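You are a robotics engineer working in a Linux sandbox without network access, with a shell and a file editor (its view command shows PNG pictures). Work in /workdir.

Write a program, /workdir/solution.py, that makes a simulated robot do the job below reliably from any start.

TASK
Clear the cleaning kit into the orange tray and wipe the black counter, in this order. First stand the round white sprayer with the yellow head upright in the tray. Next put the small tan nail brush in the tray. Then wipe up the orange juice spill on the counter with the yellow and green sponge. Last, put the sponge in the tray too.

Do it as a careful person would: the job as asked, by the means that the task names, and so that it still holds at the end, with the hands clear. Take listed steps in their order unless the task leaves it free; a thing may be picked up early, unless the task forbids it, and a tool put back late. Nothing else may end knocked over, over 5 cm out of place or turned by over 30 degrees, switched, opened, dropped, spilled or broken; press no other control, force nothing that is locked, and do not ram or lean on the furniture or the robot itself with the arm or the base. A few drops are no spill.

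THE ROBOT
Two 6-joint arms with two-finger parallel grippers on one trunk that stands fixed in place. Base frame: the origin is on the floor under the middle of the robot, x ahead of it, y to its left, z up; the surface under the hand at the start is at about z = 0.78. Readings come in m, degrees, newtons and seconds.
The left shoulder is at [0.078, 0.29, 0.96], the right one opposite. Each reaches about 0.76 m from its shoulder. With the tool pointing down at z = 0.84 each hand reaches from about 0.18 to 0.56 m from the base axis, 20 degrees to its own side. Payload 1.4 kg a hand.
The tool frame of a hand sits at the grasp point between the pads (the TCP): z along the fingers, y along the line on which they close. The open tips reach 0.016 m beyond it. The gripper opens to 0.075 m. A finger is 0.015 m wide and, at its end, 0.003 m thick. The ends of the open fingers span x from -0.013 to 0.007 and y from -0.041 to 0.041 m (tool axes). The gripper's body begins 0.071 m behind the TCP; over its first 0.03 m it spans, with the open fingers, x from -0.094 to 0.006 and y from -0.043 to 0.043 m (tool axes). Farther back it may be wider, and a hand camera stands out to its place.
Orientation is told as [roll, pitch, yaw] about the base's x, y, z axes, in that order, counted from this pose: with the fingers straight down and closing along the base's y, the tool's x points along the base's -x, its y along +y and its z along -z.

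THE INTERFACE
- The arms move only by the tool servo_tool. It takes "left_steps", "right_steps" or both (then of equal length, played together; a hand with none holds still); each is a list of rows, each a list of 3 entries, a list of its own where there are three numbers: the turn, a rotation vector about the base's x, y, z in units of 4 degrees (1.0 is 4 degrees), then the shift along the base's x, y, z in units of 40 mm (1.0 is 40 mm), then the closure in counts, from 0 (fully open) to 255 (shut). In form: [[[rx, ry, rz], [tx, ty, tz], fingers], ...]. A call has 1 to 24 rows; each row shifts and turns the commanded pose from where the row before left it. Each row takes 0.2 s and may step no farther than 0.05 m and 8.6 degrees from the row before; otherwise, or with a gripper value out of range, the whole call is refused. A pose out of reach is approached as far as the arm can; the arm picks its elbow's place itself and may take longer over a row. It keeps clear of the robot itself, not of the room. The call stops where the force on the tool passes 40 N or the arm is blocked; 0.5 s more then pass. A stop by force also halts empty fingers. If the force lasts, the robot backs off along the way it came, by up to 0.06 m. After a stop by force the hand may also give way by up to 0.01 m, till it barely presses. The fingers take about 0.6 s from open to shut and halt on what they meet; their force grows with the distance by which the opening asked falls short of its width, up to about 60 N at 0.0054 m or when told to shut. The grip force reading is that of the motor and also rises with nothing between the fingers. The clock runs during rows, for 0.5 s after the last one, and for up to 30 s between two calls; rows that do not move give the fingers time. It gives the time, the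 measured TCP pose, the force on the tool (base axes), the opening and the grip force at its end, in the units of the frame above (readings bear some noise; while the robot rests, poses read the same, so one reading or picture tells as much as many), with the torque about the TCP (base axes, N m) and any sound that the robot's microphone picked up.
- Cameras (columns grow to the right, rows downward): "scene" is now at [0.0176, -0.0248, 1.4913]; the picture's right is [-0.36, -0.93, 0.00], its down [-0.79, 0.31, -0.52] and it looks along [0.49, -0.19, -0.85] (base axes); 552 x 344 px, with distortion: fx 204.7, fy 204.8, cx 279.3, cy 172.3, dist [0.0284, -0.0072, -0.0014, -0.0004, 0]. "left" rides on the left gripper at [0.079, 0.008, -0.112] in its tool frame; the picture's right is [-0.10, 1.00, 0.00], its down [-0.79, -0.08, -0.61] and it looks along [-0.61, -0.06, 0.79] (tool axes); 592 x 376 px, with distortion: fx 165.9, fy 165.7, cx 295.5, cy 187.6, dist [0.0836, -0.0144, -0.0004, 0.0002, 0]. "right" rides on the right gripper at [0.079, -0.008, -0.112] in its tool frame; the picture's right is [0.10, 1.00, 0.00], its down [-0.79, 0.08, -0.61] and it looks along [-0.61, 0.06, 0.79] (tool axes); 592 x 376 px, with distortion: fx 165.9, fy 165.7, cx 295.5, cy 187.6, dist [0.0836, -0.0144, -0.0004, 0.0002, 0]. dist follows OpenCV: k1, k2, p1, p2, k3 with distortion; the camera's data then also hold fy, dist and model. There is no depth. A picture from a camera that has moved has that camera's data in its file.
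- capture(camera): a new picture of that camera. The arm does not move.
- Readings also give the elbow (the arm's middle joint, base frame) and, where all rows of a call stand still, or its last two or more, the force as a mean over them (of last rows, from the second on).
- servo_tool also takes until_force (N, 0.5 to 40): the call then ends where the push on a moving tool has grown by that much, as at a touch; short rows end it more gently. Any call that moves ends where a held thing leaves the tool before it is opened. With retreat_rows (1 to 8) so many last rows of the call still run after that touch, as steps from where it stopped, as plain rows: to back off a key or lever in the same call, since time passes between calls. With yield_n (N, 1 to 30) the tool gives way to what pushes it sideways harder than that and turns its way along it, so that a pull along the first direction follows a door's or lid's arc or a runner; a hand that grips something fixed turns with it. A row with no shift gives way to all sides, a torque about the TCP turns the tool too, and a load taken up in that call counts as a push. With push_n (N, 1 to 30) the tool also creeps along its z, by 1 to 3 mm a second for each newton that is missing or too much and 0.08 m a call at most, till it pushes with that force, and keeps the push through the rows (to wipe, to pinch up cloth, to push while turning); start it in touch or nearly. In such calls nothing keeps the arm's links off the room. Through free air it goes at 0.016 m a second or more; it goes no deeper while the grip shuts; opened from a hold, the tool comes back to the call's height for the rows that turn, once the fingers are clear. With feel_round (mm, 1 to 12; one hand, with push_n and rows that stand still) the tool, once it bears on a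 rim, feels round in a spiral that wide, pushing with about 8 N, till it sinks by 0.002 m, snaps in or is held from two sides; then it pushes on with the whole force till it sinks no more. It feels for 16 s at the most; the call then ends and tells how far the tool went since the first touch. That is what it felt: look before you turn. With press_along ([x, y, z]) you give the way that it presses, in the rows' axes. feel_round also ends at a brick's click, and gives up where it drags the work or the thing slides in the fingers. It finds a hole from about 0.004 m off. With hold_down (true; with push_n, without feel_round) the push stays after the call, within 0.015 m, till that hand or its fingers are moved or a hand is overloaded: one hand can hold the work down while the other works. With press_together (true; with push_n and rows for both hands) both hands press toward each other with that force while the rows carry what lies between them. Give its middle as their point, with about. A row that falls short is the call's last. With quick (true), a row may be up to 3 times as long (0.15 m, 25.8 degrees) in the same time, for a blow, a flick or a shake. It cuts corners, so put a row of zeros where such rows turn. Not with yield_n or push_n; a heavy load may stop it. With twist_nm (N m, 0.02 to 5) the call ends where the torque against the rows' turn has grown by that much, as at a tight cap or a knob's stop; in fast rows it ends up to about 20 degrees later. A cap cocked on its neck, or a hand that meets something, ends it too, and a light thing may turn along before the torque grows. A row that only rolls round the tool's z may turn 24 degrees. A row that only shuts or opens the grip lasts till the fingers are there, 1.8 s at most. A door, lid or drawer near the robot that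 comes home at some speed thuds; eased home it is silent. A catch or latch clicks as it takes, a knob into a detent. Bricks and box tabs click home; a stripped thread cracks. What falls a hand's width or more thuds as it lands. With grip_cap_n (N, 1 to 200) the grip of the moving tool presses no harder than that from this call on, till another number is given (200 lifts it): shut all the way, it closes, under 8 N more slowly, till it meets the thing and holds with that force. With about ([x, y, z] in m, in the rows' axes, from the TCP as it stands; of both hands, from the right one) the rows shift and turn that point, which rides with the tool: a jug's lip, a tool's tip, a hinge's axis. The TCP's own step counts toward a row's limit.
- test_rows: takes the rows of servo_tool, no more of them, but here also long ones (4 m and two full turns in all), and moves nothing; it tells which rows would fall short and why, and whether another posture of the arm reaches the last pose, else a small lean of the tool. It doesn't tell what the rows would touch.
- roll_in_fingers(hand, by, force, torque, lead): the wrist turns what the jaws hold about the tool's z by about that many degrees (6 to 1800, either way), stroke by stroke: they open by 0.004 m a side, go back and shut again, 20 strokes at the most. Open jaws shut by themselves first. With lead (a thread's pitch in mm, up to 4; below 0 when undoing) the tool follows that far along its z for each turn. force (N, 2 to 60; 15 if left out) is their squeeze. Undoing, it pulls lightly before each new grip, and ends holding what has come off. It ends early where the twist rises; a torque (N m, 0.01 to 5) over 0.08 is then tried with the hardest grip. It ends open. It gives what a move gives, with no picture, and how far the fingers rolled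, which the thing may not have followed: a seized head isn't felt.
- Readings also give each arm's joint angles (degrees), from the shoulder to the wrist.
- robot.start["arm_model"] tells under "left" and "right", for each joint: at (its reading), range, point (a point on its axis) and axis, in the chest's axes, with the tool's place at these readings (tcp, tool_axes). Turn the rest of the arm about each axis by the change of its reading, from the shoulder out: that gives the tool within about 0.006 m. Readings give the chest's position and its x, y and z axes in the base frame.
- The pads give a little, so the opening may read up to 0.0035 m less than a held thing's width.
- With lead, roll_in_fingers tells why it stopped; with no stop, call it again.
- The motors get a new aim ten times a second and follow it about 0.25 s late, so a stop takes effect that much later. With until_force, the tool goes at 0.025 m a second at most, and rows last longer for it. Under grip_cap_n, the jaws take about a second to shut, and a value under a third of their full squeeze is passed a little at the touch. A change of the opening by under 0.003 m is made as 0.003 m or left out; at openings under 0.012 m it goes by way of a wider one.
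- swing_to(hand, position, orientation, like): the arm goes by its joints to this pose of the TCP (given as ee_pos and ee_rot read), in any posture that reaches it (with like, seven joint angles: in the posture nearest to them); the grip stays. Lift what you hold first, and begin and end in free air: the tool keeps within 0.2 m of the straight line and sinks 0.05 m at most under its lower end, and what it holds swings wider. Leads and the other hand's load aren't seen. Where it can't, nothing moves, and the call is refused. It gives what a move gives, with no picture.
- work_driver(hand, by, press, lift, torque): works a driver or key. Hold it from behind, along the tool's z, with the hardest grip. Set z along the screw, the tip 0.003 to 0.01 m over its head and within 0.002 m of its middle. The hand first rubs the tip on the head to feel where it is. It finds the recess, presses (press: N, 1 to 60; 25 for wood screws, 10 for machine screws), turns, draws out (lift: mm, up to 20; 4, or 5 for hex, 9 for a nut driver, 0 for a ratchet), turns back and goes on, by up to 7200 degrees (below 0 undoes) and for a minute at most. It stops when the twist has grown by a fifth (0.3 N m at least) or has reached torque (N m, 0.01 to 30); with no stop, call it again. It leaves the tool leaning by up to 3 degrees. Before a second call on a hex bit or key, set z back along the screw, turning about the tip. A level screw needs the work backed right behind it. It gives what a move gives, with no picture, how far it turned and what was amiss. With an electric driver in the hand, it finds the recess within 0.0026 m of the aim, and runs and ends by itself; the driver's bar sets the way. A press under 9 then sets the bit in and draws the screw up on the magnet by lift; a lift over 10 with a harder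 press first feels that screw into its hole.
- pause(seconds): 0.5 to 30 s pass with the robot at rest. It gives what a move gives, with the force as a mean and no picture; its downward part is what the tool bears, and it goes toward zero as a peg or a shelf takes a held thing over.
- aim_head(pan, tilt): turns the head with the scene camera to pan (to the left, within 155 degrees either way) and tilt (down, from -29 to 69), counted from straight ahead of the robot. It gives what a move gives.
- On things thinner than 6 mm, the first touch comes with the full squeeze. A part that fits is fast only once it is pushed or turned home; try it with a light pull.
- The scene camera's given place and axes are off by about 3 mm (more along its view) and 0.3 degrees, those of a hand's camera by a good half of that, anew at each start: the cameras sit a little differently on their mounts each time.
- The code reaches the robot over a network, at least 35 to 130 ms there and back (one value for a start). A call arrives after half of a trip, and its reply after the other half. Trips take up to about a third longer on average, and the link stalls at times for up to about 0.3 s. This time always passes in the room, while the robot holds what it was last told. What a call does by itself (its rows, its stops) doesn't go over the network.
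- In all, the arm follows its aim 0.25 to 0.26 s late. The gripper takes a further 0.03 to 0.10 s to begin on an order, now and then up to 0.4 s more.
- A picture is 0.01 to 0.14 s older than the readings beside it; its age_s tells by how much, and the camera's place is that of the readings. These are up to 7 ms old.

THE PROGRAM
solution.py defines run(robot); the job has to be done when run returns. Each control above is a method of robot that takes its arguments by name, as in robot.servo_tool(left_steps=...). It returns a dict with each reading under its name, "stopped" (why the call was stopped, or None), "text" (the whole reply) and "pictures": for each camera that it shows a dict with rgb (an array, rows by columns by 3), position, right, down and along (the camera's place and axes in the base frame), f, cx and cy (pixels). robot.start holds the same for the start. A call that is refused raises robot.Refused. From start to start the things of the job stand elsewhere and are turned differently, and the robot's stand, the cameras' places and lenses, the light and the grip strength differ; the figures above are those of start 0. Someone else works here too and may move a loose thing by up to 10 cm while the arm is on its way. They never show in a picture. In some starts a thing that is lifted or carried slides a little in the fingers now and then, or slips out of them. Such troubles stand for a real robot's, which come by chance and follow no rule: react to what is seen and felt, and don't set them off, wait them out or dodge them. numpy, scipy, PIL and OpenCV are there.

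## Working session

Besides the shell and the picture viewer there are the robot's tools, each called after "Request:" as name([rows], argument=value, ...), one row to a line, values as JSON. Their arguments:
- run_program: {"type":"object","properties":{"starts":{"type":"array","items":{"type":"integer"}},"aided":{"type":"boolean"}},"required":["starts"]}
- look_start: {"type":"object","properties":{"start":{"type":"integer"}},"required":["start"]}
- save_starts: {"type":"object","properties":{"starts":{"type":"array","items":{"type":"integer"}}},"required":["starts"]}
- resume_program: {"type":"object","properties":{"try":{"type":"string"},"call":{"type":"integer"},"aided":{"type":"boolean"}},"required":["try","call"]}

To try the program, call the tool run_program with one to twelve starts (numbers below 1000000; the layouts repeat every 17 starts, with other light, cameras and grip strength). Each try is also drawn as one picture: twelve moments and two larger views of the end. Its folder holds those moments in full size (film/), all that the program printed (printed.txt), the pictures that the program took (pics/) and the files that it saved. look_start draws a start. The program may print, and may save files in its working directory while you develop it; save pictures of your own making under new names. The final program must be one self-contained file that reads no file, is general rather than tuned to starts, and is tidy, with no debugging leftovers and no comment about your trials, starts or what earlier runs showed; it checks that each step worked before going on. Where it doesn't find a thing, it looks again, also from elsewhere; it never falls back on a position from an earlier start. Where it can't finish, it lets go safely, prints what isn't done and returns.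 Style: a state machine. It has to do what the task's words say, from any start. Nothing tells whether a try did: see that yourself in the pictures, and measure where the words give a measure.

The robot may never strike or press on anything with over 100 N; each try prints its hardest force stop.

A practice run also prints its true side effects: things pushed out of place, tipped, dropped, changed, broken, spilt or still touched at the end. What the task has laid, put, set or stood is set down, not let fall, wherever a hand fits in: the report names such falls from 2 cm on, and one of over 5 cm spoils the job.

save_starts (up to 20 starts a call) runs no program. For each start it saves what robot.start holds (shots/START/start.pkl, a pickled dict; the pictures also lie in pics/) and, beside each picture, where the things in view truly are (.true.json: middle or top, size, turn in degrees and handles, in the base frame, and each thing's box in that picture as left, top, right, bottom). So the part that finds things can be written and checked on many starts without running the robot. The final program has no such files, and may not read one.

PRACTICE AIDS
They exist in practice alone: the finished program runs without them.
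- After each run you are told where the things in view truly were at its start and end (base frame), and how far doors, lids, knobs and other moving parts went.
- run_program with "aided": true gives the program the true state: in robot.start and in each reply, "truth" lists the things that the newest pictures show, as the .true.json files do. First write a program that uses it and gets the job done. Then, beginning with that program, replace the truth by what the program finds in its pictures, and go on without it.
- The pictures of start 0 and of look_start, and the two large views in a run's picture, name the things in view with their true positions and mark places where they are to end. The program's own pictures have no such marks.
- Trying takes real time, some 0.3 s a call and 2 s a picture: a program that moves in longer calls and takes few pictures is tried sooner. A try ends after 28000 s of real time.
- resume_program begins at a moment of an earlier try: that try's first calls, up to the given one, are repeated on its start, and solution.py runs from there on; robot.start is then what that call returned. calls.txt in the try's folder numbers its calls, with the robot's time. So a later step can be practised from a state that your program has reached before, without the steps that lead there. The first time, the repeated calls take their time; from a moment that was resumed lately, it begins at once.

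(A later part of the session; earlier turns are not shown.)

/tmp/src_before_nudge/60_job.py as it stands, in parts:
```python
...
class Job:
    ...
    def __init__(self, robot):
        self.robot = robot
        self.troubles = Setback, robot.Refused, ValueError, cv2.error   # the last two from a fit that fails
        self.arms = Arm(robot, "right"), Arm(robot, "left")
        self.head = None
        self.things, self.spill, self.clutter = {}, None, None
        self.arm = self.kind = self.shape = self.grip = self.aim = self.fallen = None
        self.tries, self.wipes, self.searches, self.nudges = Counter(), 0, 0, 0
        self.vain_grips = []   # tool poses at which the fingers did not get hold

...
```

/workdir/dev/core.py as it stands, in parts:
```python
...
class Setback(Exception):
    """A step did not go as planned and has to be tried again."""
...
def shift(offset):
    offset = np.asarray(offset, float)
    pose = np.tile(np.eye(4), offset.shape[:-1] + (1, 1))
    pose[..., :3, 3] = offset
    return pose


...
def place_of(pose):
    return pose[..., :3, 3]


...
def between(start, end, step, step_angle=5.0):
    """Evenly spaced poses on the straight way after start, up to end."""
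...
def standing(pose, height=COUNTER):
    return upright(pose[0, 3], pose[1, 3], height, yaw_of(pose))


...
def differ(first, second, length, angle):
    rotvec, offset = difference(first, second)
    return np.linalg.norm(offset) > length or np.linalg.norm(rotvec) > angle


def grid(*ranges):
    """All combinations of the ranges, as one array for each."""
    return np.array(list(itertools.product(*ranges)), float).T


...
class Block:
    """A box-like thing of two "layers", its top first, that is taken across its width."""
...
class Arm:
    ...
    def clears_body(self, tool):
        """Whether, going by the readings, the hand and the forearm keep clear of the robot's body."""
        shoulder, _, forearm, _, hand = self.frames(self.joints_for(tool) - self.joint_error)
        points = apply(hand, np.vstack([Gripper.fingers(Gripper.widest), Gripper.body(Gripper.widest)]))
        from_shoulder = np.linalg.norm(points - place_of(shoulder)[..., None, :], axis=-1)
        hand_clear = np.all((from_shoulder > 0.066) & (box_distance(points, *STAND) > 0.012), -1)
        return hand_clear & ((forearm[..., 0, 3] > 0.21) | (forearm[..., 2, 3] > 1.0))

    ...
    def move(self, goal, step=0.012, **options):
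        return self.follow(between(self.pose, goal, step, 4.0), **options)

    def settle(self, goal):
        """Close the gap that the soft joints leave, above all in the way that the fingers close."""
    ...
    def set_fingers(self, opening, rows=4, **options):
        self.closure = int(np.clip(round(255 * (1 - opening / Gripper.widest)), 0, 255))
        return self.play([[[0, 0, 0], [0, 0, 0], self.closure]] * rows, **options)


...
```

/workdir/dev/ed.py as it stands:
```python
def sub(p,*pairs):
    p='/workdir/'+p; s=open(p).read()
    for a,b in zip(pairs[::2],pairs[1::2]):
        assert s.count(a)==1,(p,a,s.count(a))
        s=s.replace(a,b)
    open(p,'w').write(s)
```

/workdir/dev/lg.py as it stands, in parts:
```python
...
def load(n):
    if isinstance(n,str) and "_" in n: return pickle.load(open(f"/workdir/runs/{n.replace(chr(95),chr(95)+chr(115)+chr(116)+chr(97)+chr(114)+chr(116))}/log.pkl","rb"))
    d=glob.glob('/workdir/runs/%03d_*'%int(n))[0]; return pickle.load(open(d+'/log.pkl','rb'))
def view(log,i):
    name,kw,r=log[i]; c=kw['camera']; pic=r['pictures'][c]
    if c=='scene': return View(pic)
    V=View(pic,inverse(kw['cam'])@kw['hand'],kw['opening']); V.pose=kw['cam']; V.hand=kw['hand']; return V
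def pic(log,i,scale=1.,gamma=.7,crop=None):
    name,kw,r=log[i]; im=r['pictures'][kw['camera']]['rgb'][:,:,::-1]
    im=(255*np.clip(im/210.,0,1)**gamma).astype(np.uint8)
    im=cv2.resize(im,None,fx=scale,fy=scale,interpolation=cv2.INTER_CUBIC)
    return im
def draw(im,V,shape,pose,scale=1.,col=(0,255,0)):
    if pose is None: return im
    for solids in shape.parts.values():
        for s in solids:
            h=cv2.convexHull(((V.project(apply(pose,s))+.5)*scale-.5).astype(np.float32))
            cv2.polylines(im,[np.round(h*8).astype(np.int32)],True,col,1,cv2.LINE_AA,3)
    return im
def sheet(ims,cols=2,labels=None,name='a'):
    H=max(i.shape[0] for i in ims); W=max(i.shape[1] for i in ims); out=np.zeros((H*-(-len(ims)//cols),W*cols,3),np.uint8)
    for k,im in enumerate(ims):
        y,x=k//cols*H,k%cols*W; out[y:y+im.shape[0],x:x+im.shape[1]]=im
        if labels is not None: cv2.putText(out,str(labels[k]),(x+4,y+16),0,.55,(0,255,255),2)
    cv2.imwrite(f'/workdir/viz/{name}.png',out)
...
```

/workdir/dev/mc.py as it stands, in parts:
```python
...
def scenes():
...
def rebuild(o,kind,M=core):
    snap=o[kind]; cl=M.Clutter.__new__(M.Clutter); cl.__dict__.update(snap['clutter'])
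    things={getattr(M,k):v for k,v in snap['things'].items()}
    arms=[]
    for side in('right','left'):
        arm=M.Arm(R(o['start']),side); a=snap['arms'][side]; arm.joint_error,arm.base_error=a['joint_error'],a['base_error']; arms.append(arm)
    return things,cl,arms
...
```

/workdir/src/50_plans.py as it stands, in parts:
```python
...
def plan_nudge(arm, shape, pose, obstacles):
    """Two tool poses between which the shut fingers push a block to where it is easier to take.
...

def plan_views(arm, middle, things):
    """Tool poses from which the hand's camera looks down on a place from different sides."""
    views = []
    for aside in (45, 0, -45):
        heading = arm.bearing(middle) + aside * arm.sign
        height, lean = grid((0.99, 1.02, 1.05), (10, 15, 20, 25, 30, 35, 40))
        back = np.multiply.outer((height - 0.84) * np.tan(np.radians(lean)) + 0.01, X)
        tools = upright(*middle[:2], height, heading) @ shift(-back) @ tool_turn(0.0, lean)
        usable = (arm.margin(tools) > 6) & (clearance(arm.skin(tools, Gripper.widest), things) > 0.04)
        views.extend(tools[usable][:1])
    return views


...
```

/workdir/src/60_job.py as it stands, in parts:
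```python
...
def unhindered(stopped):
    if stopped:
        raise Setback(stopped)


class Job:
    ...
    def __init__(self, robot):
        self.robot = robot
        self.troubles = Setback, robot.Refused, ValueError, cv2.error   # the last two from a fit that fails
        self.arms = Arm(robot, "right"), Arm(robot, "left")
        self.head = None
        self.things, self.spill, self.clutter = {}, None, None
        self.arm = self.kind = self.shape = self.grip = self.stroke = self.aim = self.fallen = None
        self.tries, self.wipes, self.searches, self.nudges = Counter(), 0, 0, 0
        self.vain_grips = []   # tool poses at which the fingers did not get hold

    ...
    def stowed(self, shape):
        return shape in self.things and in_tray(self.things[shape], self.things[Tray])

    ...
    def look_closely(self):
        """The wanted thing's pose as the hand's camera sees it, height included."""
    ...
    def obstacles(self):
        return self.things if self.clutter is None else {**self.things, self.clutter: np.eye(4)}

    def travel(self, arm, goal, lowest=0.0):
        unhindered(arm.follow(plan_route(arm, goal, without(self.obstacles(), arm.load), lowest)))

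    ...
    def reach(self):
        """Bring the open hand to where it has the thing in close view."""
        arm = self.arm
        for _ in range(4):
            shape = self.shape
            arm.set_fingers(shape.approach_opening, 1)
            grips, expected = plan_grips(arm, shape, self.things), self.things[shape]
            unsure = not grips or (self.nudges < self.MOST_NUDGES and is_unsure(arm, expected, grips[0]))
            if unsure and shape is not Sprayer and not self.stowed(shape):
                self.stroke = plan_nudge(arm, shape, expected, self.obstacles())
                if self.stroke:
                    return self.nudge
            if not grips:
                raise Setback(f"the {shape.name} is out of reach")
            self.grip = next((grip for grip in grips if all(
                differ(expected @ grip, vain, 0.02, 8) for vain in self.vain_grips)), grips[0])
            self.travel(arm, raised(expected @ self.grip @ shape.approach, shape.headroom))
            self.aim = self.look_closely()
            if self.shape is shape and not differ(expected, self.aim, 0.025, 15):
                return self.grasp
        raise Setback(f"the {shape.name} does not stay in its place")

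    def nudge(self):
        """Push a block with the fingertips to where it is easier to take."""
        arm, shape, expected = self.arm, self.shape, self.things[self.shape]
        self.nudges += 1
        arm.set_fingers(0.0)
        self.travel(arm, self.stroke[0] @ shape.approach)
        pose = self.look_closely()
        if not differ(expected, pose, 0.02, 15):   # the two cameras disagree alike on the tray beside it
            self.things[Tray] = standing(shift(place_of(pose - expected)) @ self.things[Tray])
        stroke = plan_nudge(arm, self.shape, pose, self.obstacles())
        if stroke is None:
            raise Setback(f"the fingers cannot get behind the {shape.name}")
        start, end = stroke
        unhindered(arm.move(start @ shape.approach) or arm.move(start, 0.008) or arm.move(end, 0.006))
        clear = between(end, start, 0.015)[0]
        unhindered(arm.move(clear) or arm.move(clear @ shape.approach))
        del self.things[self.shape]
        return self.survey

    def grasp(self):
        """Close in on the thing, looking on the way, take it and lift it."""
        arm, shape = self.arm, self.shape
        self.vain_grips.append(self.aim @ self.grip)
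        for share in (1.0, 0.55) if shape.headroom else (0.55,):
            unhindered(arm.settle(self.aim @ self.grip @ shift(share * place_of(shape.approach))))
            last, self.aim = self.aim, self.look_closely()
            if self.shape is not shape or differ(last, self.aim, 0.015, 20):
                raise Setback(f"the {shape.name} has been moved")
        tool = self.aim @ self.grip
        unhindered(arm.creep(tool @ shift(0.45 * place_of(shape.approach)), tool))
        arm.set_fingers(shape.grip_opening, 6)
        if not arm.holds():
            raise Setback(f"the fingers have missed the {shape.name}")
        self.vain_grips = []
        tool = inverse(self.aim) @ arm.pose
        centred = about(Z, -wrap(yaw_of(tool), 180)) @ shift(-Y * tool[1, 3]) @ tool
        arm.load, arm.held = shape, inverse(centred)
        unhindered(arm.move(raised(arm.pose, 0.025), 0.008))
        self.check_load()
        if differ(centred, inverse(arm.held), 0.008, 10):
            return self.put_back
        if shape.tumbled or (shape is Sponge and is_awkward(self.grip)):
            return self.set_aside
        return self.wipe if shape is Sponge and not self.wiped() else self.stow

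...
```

Request:
run_program(starts=[0,2,6,13,15,16])

```text
start 0: the program ran to its end; ended at 392 s after 263 calls; force stops 0; side effects: none; picture: runs/041_start0/film.png
truly, at the start (base frame, m): water sprayer middle [0.46, -0.27, 0.851], turned -90.0 degrees; tray top [0.443, -0.057, 0.784], turned 4.0 degrees; nail brush middle [0.44, 0.14, 0.797], turned -15.0 degrees; sponge middle [0.664, 0.201, 0.796]; red trigger middle [0.46, -0.231, 0.924], turned to -0.0 degrees (shut 0.0, open 20.0); yellow spray head middle [0.46, -0.254, 0.88], turned -90.0 degrees; orange tray middle [0.443, -0.057, 0.809], turned 4.0 degrees; checked cloth middle [0.678, -0.184, 0.792], its own corners [[0.725, -0.123, 0.781], [0.601, -0.095, 0.781], [0.606, -0.281, 0.781], [0.718, -0.243, 0.781]], 52% lying open
truly, at the end (base frame, m): water sprayer middle [0.509, -0.089, 0.855], turned -158.0 degrees; tray top [0.443, -0.057, 0.784], turned 4.0 degrees; nail brush middle [0.467, -0.011, 0.801], turned 3.0 degrees; sponge middle [0.408, -0.085, 0.8]
truly, parts that move: red trigger turns from 0 (shut) to 20 (open) degrees: -0 at the start, -0 to -0 on the way, -0 at the end; bathroom cleaner trigger turns from 0 (shut) to 20 (open) degrees: -0 at the start, -0 to -0 on the way, -0 at the end; top counter drawer slides from 0 (shut) to 420 (open) mm: 0 at the start, 0 to 0 on the way, 0 at the end; left cupboard door turns from 0 (shut) to 100 (open) degrees: 0 at the start, 0 to 0 on the way, 0 at the end; middle counter drawer slides from 0 (shut) to 420 (open) mm: 0 at the start, 0 to 0 on the way, 0 at the end
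scenario nail brush gap 0.002 along 0.001
Setback in nudge: the fingers cannot get behind the nail brush
Setback in nudge: the fingers cannot get behind the nail brush
scenario sponge gap 0.007 along 0.004
Setback in nudge: the sponge is not where it was
Done: the counter is wiped and the kit is in the tray.

start 2: the program ran to its end; ended at 400 s after 265 calls; force stops 0; side effects: none; picture: runs/041_start2/film.png
truly, at the start (base frame, m): water sprayer middle [0.46, -0.27, 0.851], turned -90.0 degrees; tray top [0.47, -0.03, 0.784], turned -90.0 degrees; nail brush middle [0.385, 0.258, 0.797], turned 98.0 degrees; sponge middle [0.623, 0.195, 0.796]; yellow spray head middle [0.46, -0.254, 0.88], turned -90.0 degrees; red trigger middle [0.46, -0.231, 0.924], turned to -0.0 degrees (shut 0.0, open 20.0); orange tray middle [0.47, -0.03, 0.809], turned -90.0 degrees
truly, at the end (base frame, m): water sprayer middle [0.504, -0.095, 0.855], turned -146.0 degrees; tray top [0.47, -0.03, 0.784], turned -90.0 degrees; nail brush middle [0.428, -0.064, 0.801], turned 89.0 degrees; sponge middle [0.492, 0.034, 0.8]
truly, parts that move: red trigger turns from 0 (shut) to 20 (open) degrees: -0 at the start, -0 to -0 on the way, -0 at the end; bathroom cleaner trigger turns from 0 (shut) to 20 (open) degrees: -0 at the start, -0 to -0 on the way, -0 at the end; top counter drawer slides from 0 (shut) to 420 (open) mm: 0 at the start, 0 to 0 on the way, 0 at the end; middle counter drawer slides from 0 (shut) to 420 (open) mm: 0 at the start, 0 to 0 on the way, 0 at the end; left cupboard door turns from 0 (shut) to 100 (open) degrees: 0 at the start, 0 to 0 on the way, 0 at the end
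scenario nail brush gap 0.007 along 0.018
scenario sponge gap -0.001 along -0.006
Setback in nudge: the sponge is not where it was
Done: the counter is wiped and the kit is in the tray.

start 6: the program ran to its end; ended at 262 s after 168 calls; force stops 0; side effects: sponge was laid on the spill, not wiped over it; picture: runs/041_start6/film.png
truly, at the start (base frame, m): water sprayer middle [0.41, -0.22, 0.851], turned -90.0 degrees; tray top [0.384, 0.058, 0.784], turned -83.0 degrees; nail brush middle [0.321, 0.291, 0.797], turned 177.0 degrees; sponge middle [0.574, 0.251, 0.796]; yellow spray head middle [0.41, -0.204, 0.88], turned -90.0 degrees; red trigger middle [0.41, -0.181, 0.924], turned to -0.0 degrees (shut 0.0, open 20.0); orange tray middle [0.384, 0.058, 0.809], turned -83.0 degrees; empty soap carton middle [0.606, 0.434, 0.797], turned -104.0 degrees; top counter drawer middle [0.504, 0.415, 0.63], slid to 0.0 (shut 0.0, open 0.42); red-striped cloth middle [0.665, 0.065, 0.781], its own corners [[0.554, 0.154, 0.782], [0.565, -0.039, 0.782], [0.775, -0.02, 0.781], [0.762, 0.17, 0.782]], 97% lying open; laundry capsule middle [0.591, 0.583, 0.794], turned 4.0 degrees
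truly, at the end (base frame, m): water sprayer middle [0.426, -0.003, 0.855], turned -143.0 degrees; tray top [0.384, 0.058, 0.784], turned -83.0 degrees; nail brush middle [0.332, 0.208, 0.797], turned -160.0 degrees; sponge middle [0.574, 0.251, 0.796]; empty soap carton middle [0.606, 0.434, 0.797], turned -104.0 degrees; laundry capsule middle [0.591, 0.583, 0.794], turned 4.0 degrees; laundry capsule middle [0.589, 0.626, 0.794], turned -2.0 degrees
truly, parts that move: red trigger turns from 0 (shut) to 20 (open) degrees: -0 at the start, -0 to -0 on the way, -0 at the end; top counter drawer slides from 0 (shut) to 420 (open) mm: 0 at the start, 0 to 0 on the way, 0 at the end; bathroom cleaner trigger turns from 0 (shut) to 20 (open) degrees: -0 at the start, -0 to -0 on the way, -0 at the end; middle counter drawer slides from 0 (shut) to 420 (open) mm: 0 at the start, 0 to 0 on the way, 0 at the end
scenario nail brush gap -0.006 along -0.014
Setback in nudge: the nail brush is not where it was
Setback in nudge: the nail brush is not where it was
Setback in nudge: the nail brush is not where it was
Setback in nudge: the nail brush is not where it was
Setback in nudge: the nail brush is not where it was
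Setback in nudge: the nail brush is not where it was
Setback in nudge: the nail brush is not where it was
Setback in nudge: the nail brush is not where it was
Setback in nudge: the nail brush is not where it was
Setback in nudge: the nail brush is not where it was
Not done: put the nail brush in the tray; wipe up the juice; put the sponge in the tray

start 13: the program ran to its end; ended at 372 s after 249 calls; force stops 0; side effects: none; picture: runs/041_start13/film.png
truly, at the start (base frame, m): water sprayer middle [0.46, -0.22, 0.851], turned -90.0 degrees; tray top [0.47, 0.02, 0.784], turned -90.0 degrees; nail brush middle [0.379, 0.229, 0.797], turned 27.0 degrees; sponge middle [0.619, 0.278, 0.796]; yellow spray head middle [0.46, -0.204, 0.88], turned -90.0 degrees; red trigger middle [0.46, -0.181, 0.924], turned to -0.0 degrees (shut 0.0, open 20.0); orange tray middle [0.47, 0.02, 0.809], turned -90.0 degrees; empty soap carton middle [0.656, 0.434, 0.797], turned -104.0 degrees; top counter drawer middle [0.554, 0.415, 0.63], slid to 0.0 (shut 0.0, open 0.42)
truly, at the end (base frame, m): water sprayer middle [0.504, -0.057, 0.855], turned -153.0 degrees; tray top [0.476, 0.01, 0.784], turned -93.0 degrees; nail brush middle [0.44, 0.032, 0.801], turned -79.0 degrees; sponge middle [0.513, 0.055, 0.8]
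truly, parts that move: red trigger turns from 0 (shut) to 20 (open) degrees: -0 at the start, -0 to -0 on the way, -0 at the end; top counter drawer slides from 0 (shut) to 420 (open) mm: 0 at the start, 0 to 0 on the way, 0 at the end; bathroom cleaner trigger turns from 0 (shut) to 20 (open) degrees: -0 at the start, -0 to -0 on the way, -0 at the end; middle counter drawer slides from 0 (shut) to 420 (open) mm: 0 at the start, 0 to 0 on the way, 0 at the end; left cupboard door turns from 0 (shut) to 100 (open) degrees: 0 at the start, 0 to 0 on the way, 0 at the end
scenario nail brush gap -0.008 along 0.017
Setback in nudge: the nail brush is not where it was
scenario sponge gap 0.001 along 0.002
Done: the counter is wiped and the kit is in the tray.

start 15: the program ran to its end; ended at 452 s after 308 calls; force stops 0; side effects: none; picture: runs/041_start15/film.png
truly, at the start (base frame, m): water sprayer middle [0.41, -0.27, 0.851], turned -90.0 degrees; tray top [0.42, -0.03, 0.784], turned -90.0 degrees; nail brush middle [0.323, 0.173, 0.797], turned -165.0 degrees; sponge middle [0.597, 0.253, 0.796]; yellow spray head middle [0.41, -0.254, 0.88], turned -90.0 degrees; red trigger middle [0.41, -0.231, 0.924], turned to -0.0 degrees (shut 0.0, open 20.0); orange tray middle [0.42, -0.03, 0.809], turned -90.0 degrees; empty soap carton middle [0.606, 0.384, 0.797], turned -104.0 degrees; top counter drawer middle [0.504, 0.365, 0.63], slid to 0.0 (shut 0.0, open 0.42)
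truly, at the end (base frame, m): water sprayer middle [0.454, -0.095, 0.855], turned -147.0 degrees; tray top [0.42, -0.027, 0.784], turned -90.0 degrees; nail brush middle [0.385, -0.048, 0.801], turned -117.0 degrees; sponge middle [0.454, 0.045, 0.8]; laundry capsule middle [0.591, 0.533, 0.794], turned 4.0 degrees; laundry capsule middle [0.589, 0.576, 0.794], turned -2.0 degrees; yellow spray head middle [0.468, -0.086, 0.884], turned -147.0 degrees; empty soap carton middle [0.606, 0.384, 0.797], turned -104.0 degrees
truly, parts that move: red trigger turns from 0 (shut) to 20 (open) degrees: -0 at the start, -0 to -0 on the way, -0 at the end; top counter drawer slides from 0 (shut) to 420 (open) mm: 0 at the start, 0 to 0 on the way, 0 at the end; bathroom cleaner trigger turns from 0 (shut) to 20 (open) degrees: -0 at the start, -0 to -0 on the way, -0 at the end; left cupboard door turns from 0 (shut) to 100 (open) degrees: 0 at the start, 0 to 0 on the way, 0 at the end
Setback in grasp: the sprayer is not in the hand
The sprayer has slid in the fingers and is put back.
Setback in grasp: the nail brush has been moved
scenario nail brush gap -0.001 along 0.028
scenario sponge gap 0.005 along 0.022
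Done: the counter is wiped and the kit is in the tray.

start 16: the program ran to its end; ended at 344 s after 180 calls; force stops 0; side effects: sponge was laid on the spill, not wiped over it; picture: runs/041_start16/film.png
truly, at the start (base frame, m): water sprayer middle [0.46, -0.27, 0.851], turned -90.0 degrees; tray top [0.47, -0.03, 0.784], turned -90.0 degrees; nail brush middle [0.37, 0.178, 0.797], turned 138.0 degrees; sponge middle [0.642, 0.262, 0.796]; yellow spray head middle [0.46, -0.254, 0.88], turned -90.0 degrees; red trigger middle [0.46, -0.231, 0.924], turned to -0.0 degrees (shut 0.0, open 20.0); orange tray middle [0.47, -0.03, 0.809], turned -90.0 degrees
truly, at the end (base frame, m): water sprayer middle [0.505, -0.093, 0.855], turned -148.0 degrees; tray top [0.47, -0.03, 0.784], turned -90.0 degrees; nail brush middle [0.463, 0.123, 0.797], turned -175.0 degrees; sponge middle [0.642, 0.262, 0.796]; yellow spray head middle [0.518, -0.084, 0.884], turned -148.0 degrees
truly, parts that move: red trigger turns from 0 (shut) to 20 (open) degrees: -0 at the start, -0 to -0 on the way, -0 at the end; bathroom cleaner trigger turns from 0 (shut) to 20 (open) degrees: -0 at the start, -0 to -0 on the way, -0 at the end; top counter drawer slides from 0 (shut) to 420 (open) mm: 0 at the start, 0 to 0 on the way, 0 at the end; left cupboard door turns from 0 (shut) to 100 (open) degrees: 0 at the start, 0 to 0 on the way, 0 at the end; middle counter drawer slides from 0 (shut) to 420 (open) mm: 0 at the start, 0 to 0 on the way, 0 at the end
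scenario nail brush gap -0.006 along -0.005
Setback in nudge: the fingers cannot get behind the nail brush
Setback in nudge: the fingers cannot get behind the nail brush
Setback in nudge: the fingers cannot get behind the nail brush
Setback in nudge: the fingers cannot get behind the nail brush
Setback in nudge: the fingers cannot get behind the nail brush
Setback in nudge: the fingers cannot get behind the nail brush
Setback in nudge: the fingers cannot get behind the nail brush
Setback in nudge: the fingers cannot get behind the nail brush
Not done: put the nail brush in the tray; wipe up the juice; put the sponge in the tray
```

```bash
cd /workdir; for r in 6 16; do grep -v "^  #" runs/041_start$r/trace.txt | grep -A8 "STATE nudge" | cut -c1-220 | head -24; done; python3 - <<'E'
import sys; sys.path.insert(0,'/workdir/dev')
from lg import *
ims=[];lab=[]
for r in (0,2,6,13,16,15):
    log=load('041_%d'%r)
    st=[(i,s) for i,e in enumerate(log) for s in e[1].get('states',[])]
    n=0
    for (i,s),(j,s2) in zip(st,st[1:]):
        if s[0]=='nudge' and s2[0]=='recover' and n<2:
            k=[k for k in range(i,j+1) if log[k][0]=='capture'][-1]
            V=view(log,k); snap=s[1]
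            im=pic(log,k); draw(im,V,Tray,snap['things']['Tray']); draw(im,V,globals()[snap['shape']],snap['things'][snap['shape']],col=(255,0,0)); ims.append(im); lab.append('%d #%d'%(r,k)); n+=1
sheet(ims,3,lab)
E
```

```text
STATE nudge BrushOnSide {'Tray': '(0.387 0.063 0.780 y97 t0)', 'Sprayer': '(0.435 0.002 0.784 y32 t0)', 'BrushOnSide': '(0.368 0.213 0.780 y11 t0)', 'Sponge': '(0.577 0.255 0.780 y104 t0)'} juice 664 cpu 7.1
    look_closely Brush(0.358 0.220 0.780 y9 t0)
    plan_nudge ['(0.422 0.225 0.806 y-177 t156)', '(0.373 0.250 0.806 y-177 t156)']
STATE survey Brush {'Tray': '(0.377 0.069 0.780 y97 t0)', 'Sprayer': '(0.435 0.002 0.784 y32 t0)', 'Sponge': '(0.577 0.255 0.780 y104 t0)'} juice 664 cpu 9.1
    find_tray (0.387 0.062 0.780 y97 t0)
STATE choose Brush {'Tray': '(0.387 0.062 0.780 y97 t0)', 'Sprayer': '(0.435 0.002 0.784 y32 t0)', 'BrushOnSide': '(0.335 0.227 0.780 y-164 t0)', 'Sponge': '(0.577 0.255 0.780 y103 t0)'} juice 661 cpu 10.4
    plan_grips []
    plan_grips []
STATE reach BrushOnSide {'Tray': '(0.387 0.062 0.780 y97 t0)', 'Sprayer': '(0.435 0.002 0.784 y32 t0)', 'BrushOnSide': '(0.335 0.227 0.780 y-164 t0)', 'Sponge': '(0.577 0.255 0.780 y103 t0)'} juice 661 cpu 10.4
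--
STATE nudge BrushOnSide {'Tray': '(0.387 0.062 0.780 y97 t0)', 'Sprayer': '(0.435 0.002 0.784 y32 t0)', 'BrushOnSide': '(0.335 0.227 0.780 y-164 t0)', 'Sponge': '(0.577 0.255 0.780 y103 t0)'} juice 661 cpu 11.1
SETBACK the nail brush is not where it was
STATE recover BrushOnSide {'Tray': '(0.387 0.062 0.780 y97 t0)', 'Sprayer': '(0.435 0.002 0.784 y32 t0)', 'BrushOnSide': '(0.335 0.227 0.780 y-164 t0)', 'Sponge': '(0.577 0.255 0.780 y103 t0)'} juice 661 cpu 11.5
STATE survey BrushOnSide {'Tray': '(0.387 0.062 0.780 y97 t0)', 'Sprayer': '(0.435 0.002 0.784 y32 t0)', 'BrushOnSide': '(0.335 0.227 0.780 y-164 t0)', 'Sponge': '(0.577 0.255 0.780 y103 t0)'} juice 661 cpu 11.5
    find_tray (0.387 0.063 0.780 y97 t0)
STATE choose BrushOnSide {'Tray': '(0.387 0.063 0.780 y97 t0)', 'Sprayer': '(0.434 0.002 0.784 y35 t0)', 'BrushOnSide': '(0.335 0.227 0.780 y-165 t0)', 'Sponge': '(0.577 0.255 0.780 y104 t0)'} juice 661 cpu 12.8
    plan_grips []
    plan_grips []
STATE reach BrushOnSide {'Tray': '(0.387 0.063 0.780 y97 t0)', 'Sprayer': '(0.434 0.002 0.784 y35 t0)', 'BrushOnSide': '(0.335 0.227 0.780 y-165 t0)', 'Sponge': '(0.577 0.255 0.780 y104 t0)'} juice 661 cpu 12.8
--
STATE nudge BrushOnSide {'Tray': '(0.387 0.063 0.780 y97 t0)', 'Sprayer': '(0.434 0.002 0.784 y35 t0)', 'BrushOnSide': '(0.335 0.227 0.780 y-165 t0)', 'Sponge': '(0.577 0.255 0.780 y104 t0)'} juice 661 cpu 13.6
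SETBACK the nail brush is not where it was
STATE recover BrushOnSide {'Tray': '(0.387 0.063 0.780 y97 t0)', 'Sprayer': '(0.434 0.002 0.784 y35 t0)', 'BrushOnSide': '(0.335 0.227 0.780 y-165 t0)', 'Sponge': '(0.577 0.255 0.780 y104 t0)'} juice 661 cpu 14.0
STATE survey BrushOnSide {'Tray': '(0.387 0.063 0.780 y97 t0)', 'Sprayer': '(0.434 0.002 0.784 y35 t0)', 'BrushOnSide': '(0.335 0.227 0.780 y-165 t0)', 'Sponge': '(0.577 0.255 0.780 y104 t0)'} juice 661 cpu 14.0
STATE nudge BrushOnSide {'Tray': '(0.469 -0.034 0.780 y90 t0)', 'Sprayer': '(0.509 -0.098 0.784 y25 t0)', 'Sponge': '(0.639 0.258 0.780 y10 t0)', 'BrushOnSide': '(0.469 0.133 0.780 y-177 t0)'} juice 410 cpu 8.8
    look_closely BrushOnSide(0.464 0.135 0.780 y179 t0)
    plan_nudge ['(0.389 0.129 0.801 y155 t130)', '(0.434 0.161 0.801 y155 t130)']
STATE survey BrushOnSide {'Tray': '(0.464 -0.032 0.780 y90 t0)', 'Sprayer': '(0.509 -0.098 0.784 y25 t0)', 'Sponge': '(0.639 0.258 0.780 y10 t0)'} juice 410 cpu 10.7
    find_tray (0.469 -0.034 0.780 y90 t0)
STATE choose BrushOnSide {'Tray': '(0.469 -0.034 0.780 y90 t0)', 'Sprayer': '(0.509 -0.098 0.784 y31 t0)', 'Sponge': '(0.639 0.257 0.780 y10 t0)', 'BrushOnSide': '(0.478 0.128 0.780 y175 t0)'} juice 411 cpu 13.0
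    plan_grips []
    plan_grips []
STATE reach BrushOnSide {'Tray': '(0.469 -0.034 0.780 y90 t0)', 'Sprayer': '(0.509 -0.098 0.784 y31 t0)', 'Sponge': '(0.639 0.257 0.780 y10 t0)', 'BrushOnSide': '(0.478 0.128 0.780 y175 t0)'} juice 411 cpu 13.1
--
STATE nudge BrushOnSide {'Tray': '(0.469 -0.034 0.780 y90 t0)', 'Sprayer': '(0.509 -0.098 0.784 y31 t0)', 'Sponge': '(0.639 0.257 0.780 y10 t0)', 'BrushOnSide': '(0.478 0.128 0.780 y175 t0)'} juice 411 cpu 14.3
    look_closely BrushOnBack(0.505 0.108 0.780 y-174 t0)
    plan_nudge ['(0.585 0.100 0.802 y163 t134)', '(0.516 0.140 0.802 y163 t134)']
STATE survey BrushOnBack {'Tray': '(0.469 -0.034 0.780 y90 t0)', 'Sprayer': '(0.509 -0.098 0.784 y31 t0)', 'Sponge': '(0.639 0.257 0.780 y10 t0)'} juice 411 cpu 16.4
    find_tray (0.469 -0.034 0.780 y90 t0)
STATE choose BrushOnBack {'Tray': '(0.469 -0.034 0.780 y90 t0)', 'Sprayer': '(0.509 -0.098 0.784 y30 t0)', 'BrushOnSide': '(0.472 0.132 0.780 y179 t0)', 'Sponge': '(0.639 0.258 0.780 y10 t0)'} juice 444 cpu 17.8
    plan_grips []
    plan_grips []
STATE reach BrushOnSide {'Tray': '(0.469 -0.034 0.780 y90 t0)', 'Sprayer': '(0.509 -0.098 0.784 y30 t0)', 'BrushOnSide': '(0.472 0.132 0.780 y179 t0)', 'Sponge': '(0.639 0.258 0.780 y10 t0)'} juice 444 cpu 17.8
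--
STATE nudge BrushOnSide {'Tray': '(0.469 -0.034 0.780 y90 t0)', 'Sprayer': '(0.509 -0.098 0.784 y30 t0)', 'BrushOnSide': '(0.472 0.132 0.780 y179 t0)', 'Sponge': '(0.639 0.258 0.780 y10 t0)'} juice 444 cpu 18.9
    look_closely BrushOnBack(0.505 0.106 0.780 y-173 t0)
    plan_nudge ['(0.586 0.100 0.802 y163 t134)', '(0.516 0.139 0.802 y163 t134)']
STATE survey BrushOnBack {'Tray': '(0.469 -0.034 0.780 y90 t0)', 'Sprayer': '(0.509 -0.098 0.784 y30 t0)', 'Sponge': '(0.639 0.258 0.780 y10 t0)'} juice 444 cpu 21.1
```

View /workdir/viz/a.png

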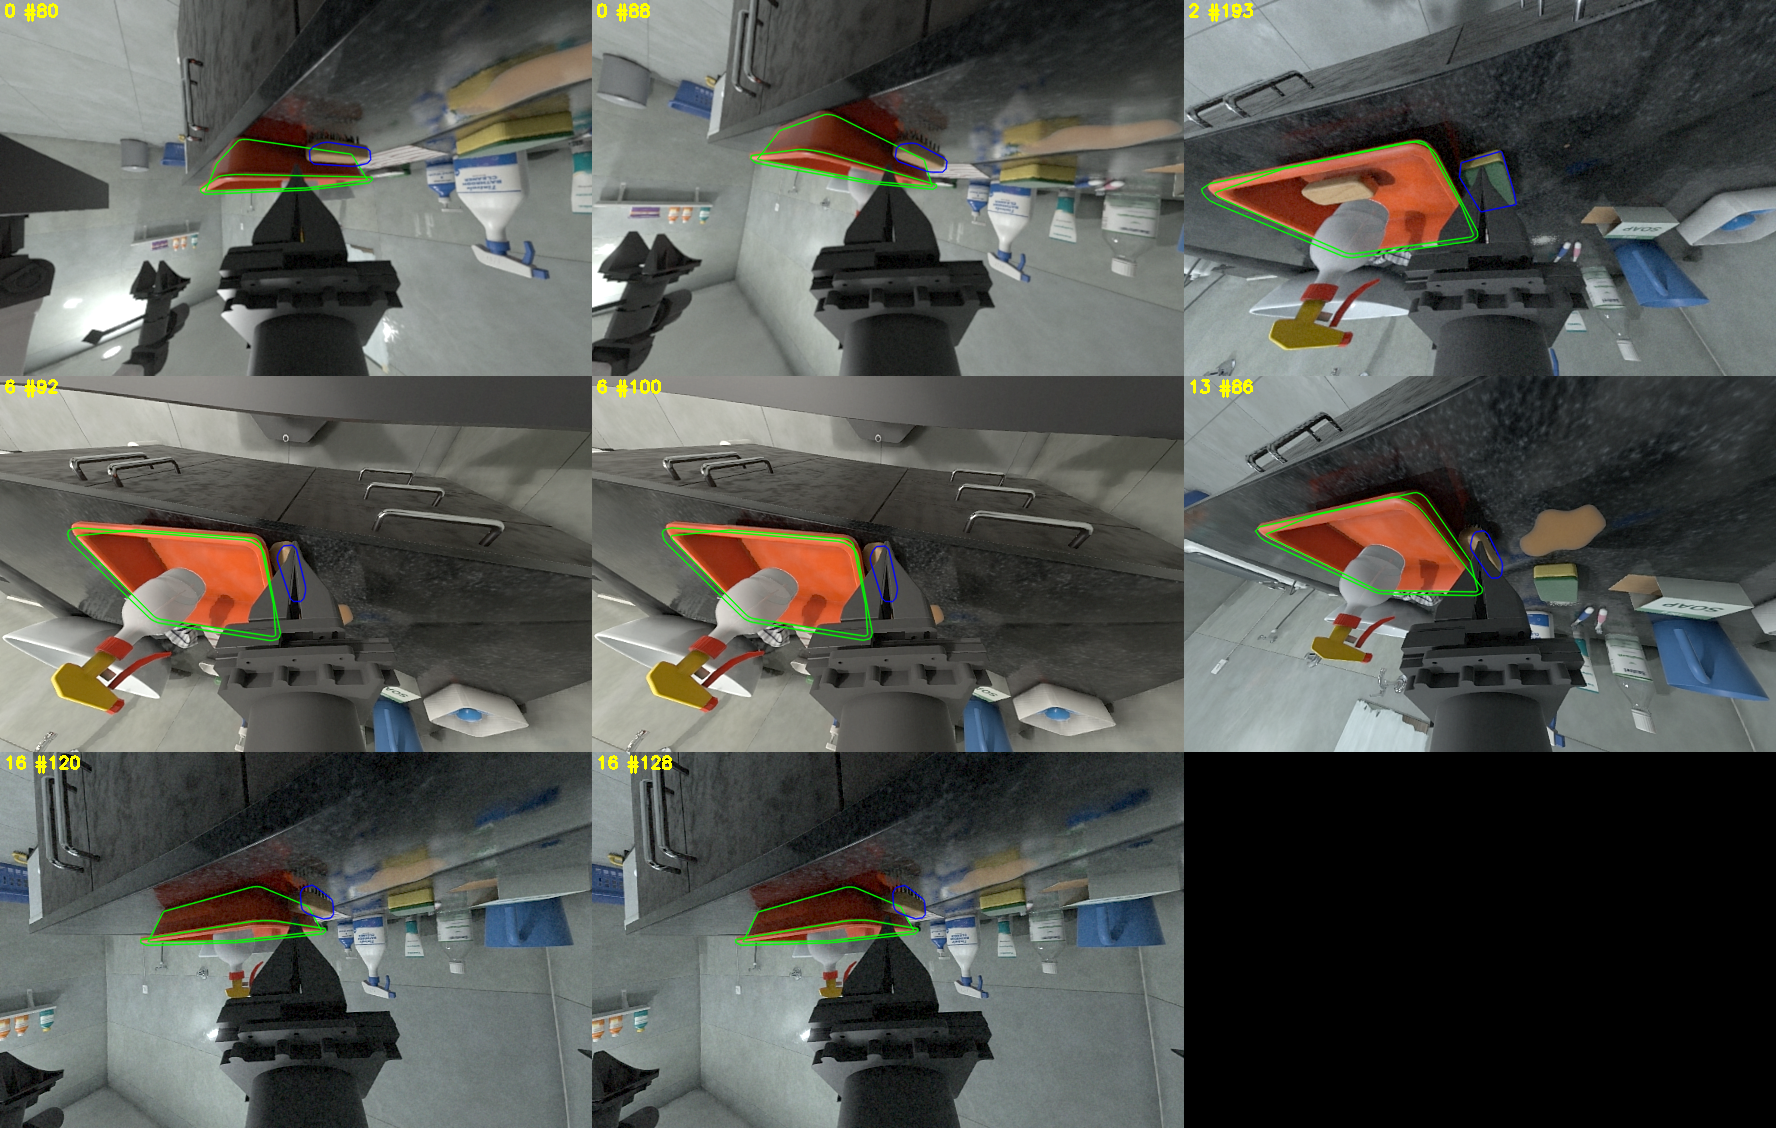

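```bash
cd /workdir; python3 - <<'E'
import sys; sys.path.insert(0,'/workdir/dev')
from ed import sub
s=open('src/60_job.py').read()
a=s.index('    def nudge(self):'); b=s.index('    def grasp(self):')
new='''    def nudge(self):
        """Push a block with the fingertips to where it is easier to take."""
        arm, expected = self.arm, self.things[self.shape]
        views = plan_views(arm, place_of(expected), self.things, (0.9, 0.93, 0.96, 0.99))
        if not views:
            raise Setback(f"the {self.shape.name} cannot be seen from close by")
        self.travel(arm, views[self.nudges % len(views)])
        self.nudges += 1
        pose = self.look_closely()
        if not differ(expected, pose, 0.02, 15):   # the two cameras disagree alike on the tray beside it
            self.things[Tray] = standing(shift(place_of(pose - expected)) @ self.things[Tray])
        stroke = plan_nudge(arm, self.shape, pose, self.obstacles())
        if stroke is None:
            return self.reach
        start, end = stroke
        arm.set_fingers(0.0)
        self.travel(arm, start @ Block.approach)
        unhindered(arm.settle(start @ Block.approach) or arm.move(start, 0.008) or arm.move(end, 0.006))
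        clear = between(end, start, 0.015)[0]
        unhindered(arm.move(clear) or arm.move(clear @ Block.approach))
        del self.things[self.shape]
        return self.survey

'''
s=s[:a]+new+s[b:]
open('src/60_job.py','w').write(s)
sub('src/60_job.py',"""            if unsure and shape is not Sprayer and not self.stowed(shape):
                self.stroke = plan_nudge(arm, shape, expected, self.obstacles())
                if self.stroke:
                    return self.nudge
""","""            loose = shape is not Sprayer and not self.stowed(shape)
            if unsure and loose and plan_nudge(arm, shape, expected, self.obstacles()):
                return self.nudge
""","self.grip = self.stroke = self.aim","self.grip = self.aim")
sub('src/50_plans.py',"def plan_views(arm, middle, things):","def plan_views(arm, middle, things, heights=(0.99, 1.02, 1.05)):","grid((0.99, 1.02, 1.05), (10,","grid(heights, (10,")
E
python3 dev/build.py core; python3 - <<'E'
import sys; sys.path.insert(0,'/workdir/dev')
from mc import *
S=scenes(); bad=pickle.load(open('/workdir/dev/bad.pkl','rb'))
for L,kind,r,q in bad:
    if r=='unsure': continue
    things,cl,arms=rebuild(S[L],kind); shape=getattr(core,kind); T={**things,shape:q}
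    V=plan_views(arms[1],place_of(q),T,(0.9,0.93,0.96,0.99))
    print(L,kind[:2],'%.2f'%q[0,3],[(int(round(v[2,3]*100)),int(round(180-tilt))) for v in V for tilt in [np.degrees(np.arccos(v[2,2]))]],end=' | ')
E
```

```text
0 Br 0.44 [(90, 10), (90, 10), (90, 10)] | 2 Sp 0.69 [(90, 35)] | 2 Sp 0.59 [(90, 20), (90, 20), (90, 25)] | 2 Sp 0.57 [(90, 20), (90, 20), (90, 20)] | 2 Sp 0.68 [(90, 35)] | 2 Sp 0.59 [(90, 25), (90, 20), (90, 25)] | 2 Sp 0.63 [(90, 35), (90, 25), (90, 35)] | 2 Sp 0.61 [(90, 35), (90, 25), (90, 35)] | 2 Sp 0.62 [(90, 30), (90, 25), (90, 30)] | 2 Sp 0.66 [(90, 30)] | 2 Sp 0.57 [(90, 25), (90, 20), (90, 25)] | 2 Sp 0.67 [(90, 35)] | 2 Sp 0.68 [(90, 35)] | 2 Sp 0.61 [(90, 35), (90, 25), (90, 35)] | 2 Sp 0.59 [(90, 25), (90, 20), (90, 25)] | 2 Sp 0.69 [(90, 35)] | 2 Sp 0.67 [(90, 35)] | 3 Sp 0.64 [(90, 35), (90, 25), (90, 35)] | 5 Br 0.35 [(90, 10), (90, 10), (90, 10)] | 5 Br 0.34 [(90, 10), (90, 10), (90, 10)] | 5 Br 0.34 [(90, 10), (90, 10), (90, 10)] | 5 Sp 0.67 [(90, 40), (90, 30), (90, 40)] | 5 Sp 0.67 [(90, 40), (90, 30), (90, 40)] | 6 Br 0.35 [(90, 10), (90, 10), (90, 10)] | 6 Br 0.36 [(90, 10), (90, 10), (90, 10)] | 6 Sp 0.60 [(90, 25), (90, 20), (90, 25)] | 6 Sp 0.51 [(90, 10), (90, 10), (90, 10)] | 6 Sp 0.60 [(90, 25), (90, 20), (90, 25)] | 6 Sp 0.64 [(90, 40), (90, 30), (90, 35)] | 6 Sp 0.61 [(90, 30), (90, 20), (90, 30)] | 6 Sp 0.63 [(90, 35), (90, 25), (90, 35)] | 6 Sp 0.61 [(90, 30), (90, 20), (90, 30)] | 6 Sp 0.59 [(90, 20), (90, 20), (90, 20)] | 8 Sp 0.67 [(90, 40), (90, 30), (90, 40)] | 10 Sp 0.68 [(90, 30), (90, 40)] | 10 Sp 0.77 [(99, 40)] | 10 Sp 0.77 [(99, 40)] | 10 Sp 0.78 [] | 10 Sp 0.78 [] | 10 Sp 0.77 [] | 11 Sp 0.50 [(90, 10), (90, 10), (90, 10)] | 12 Sp 0.52 [(90, 10), (90, 10), (90, 10)] | 13 Br 0.41 [(90, 10), (90, 10), (90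, 10)] | 13 Br 0.37 [(90, 10), (90, 10), (90, 10)] | 13 Br 0.37 [(90, 10), (90, 10), (90, 10)] | 13 Sp 0.57 [(90, 15), (90, 15), (90, 15)] | 15 Br 0.35 [(90, 10), (90, 10), (90, 10)] | 15 Br 0.38 [(90, 10), (90, 10), (90, 10)] | 16 Br 0.45 [(90, 10), (90, 10), (90, 10)] | 16 Sp 0.67 [(90, 40), (90, 30), (90, 40)] | 
```

```bash
cd /workdir; python3 - <<'E'
import sys; sys.path.insert(0,'/workdir/dev')
from ed import sub
sub('src/60_job.py',"""        if stroke is None:
            return self.reach
""","""        if stroke is None:
            raise Setback(f"the fingers cannot get behind the {self.shape.name}")
""")
sub('src/50_plans.py',"views.extend(tools[usable][:1])","views.extend(tools[usable & arm.clears_body(tools)][:1])")
E
python3 dev/build.py dev dev/x_wall.py
```

```text
(no output)
```

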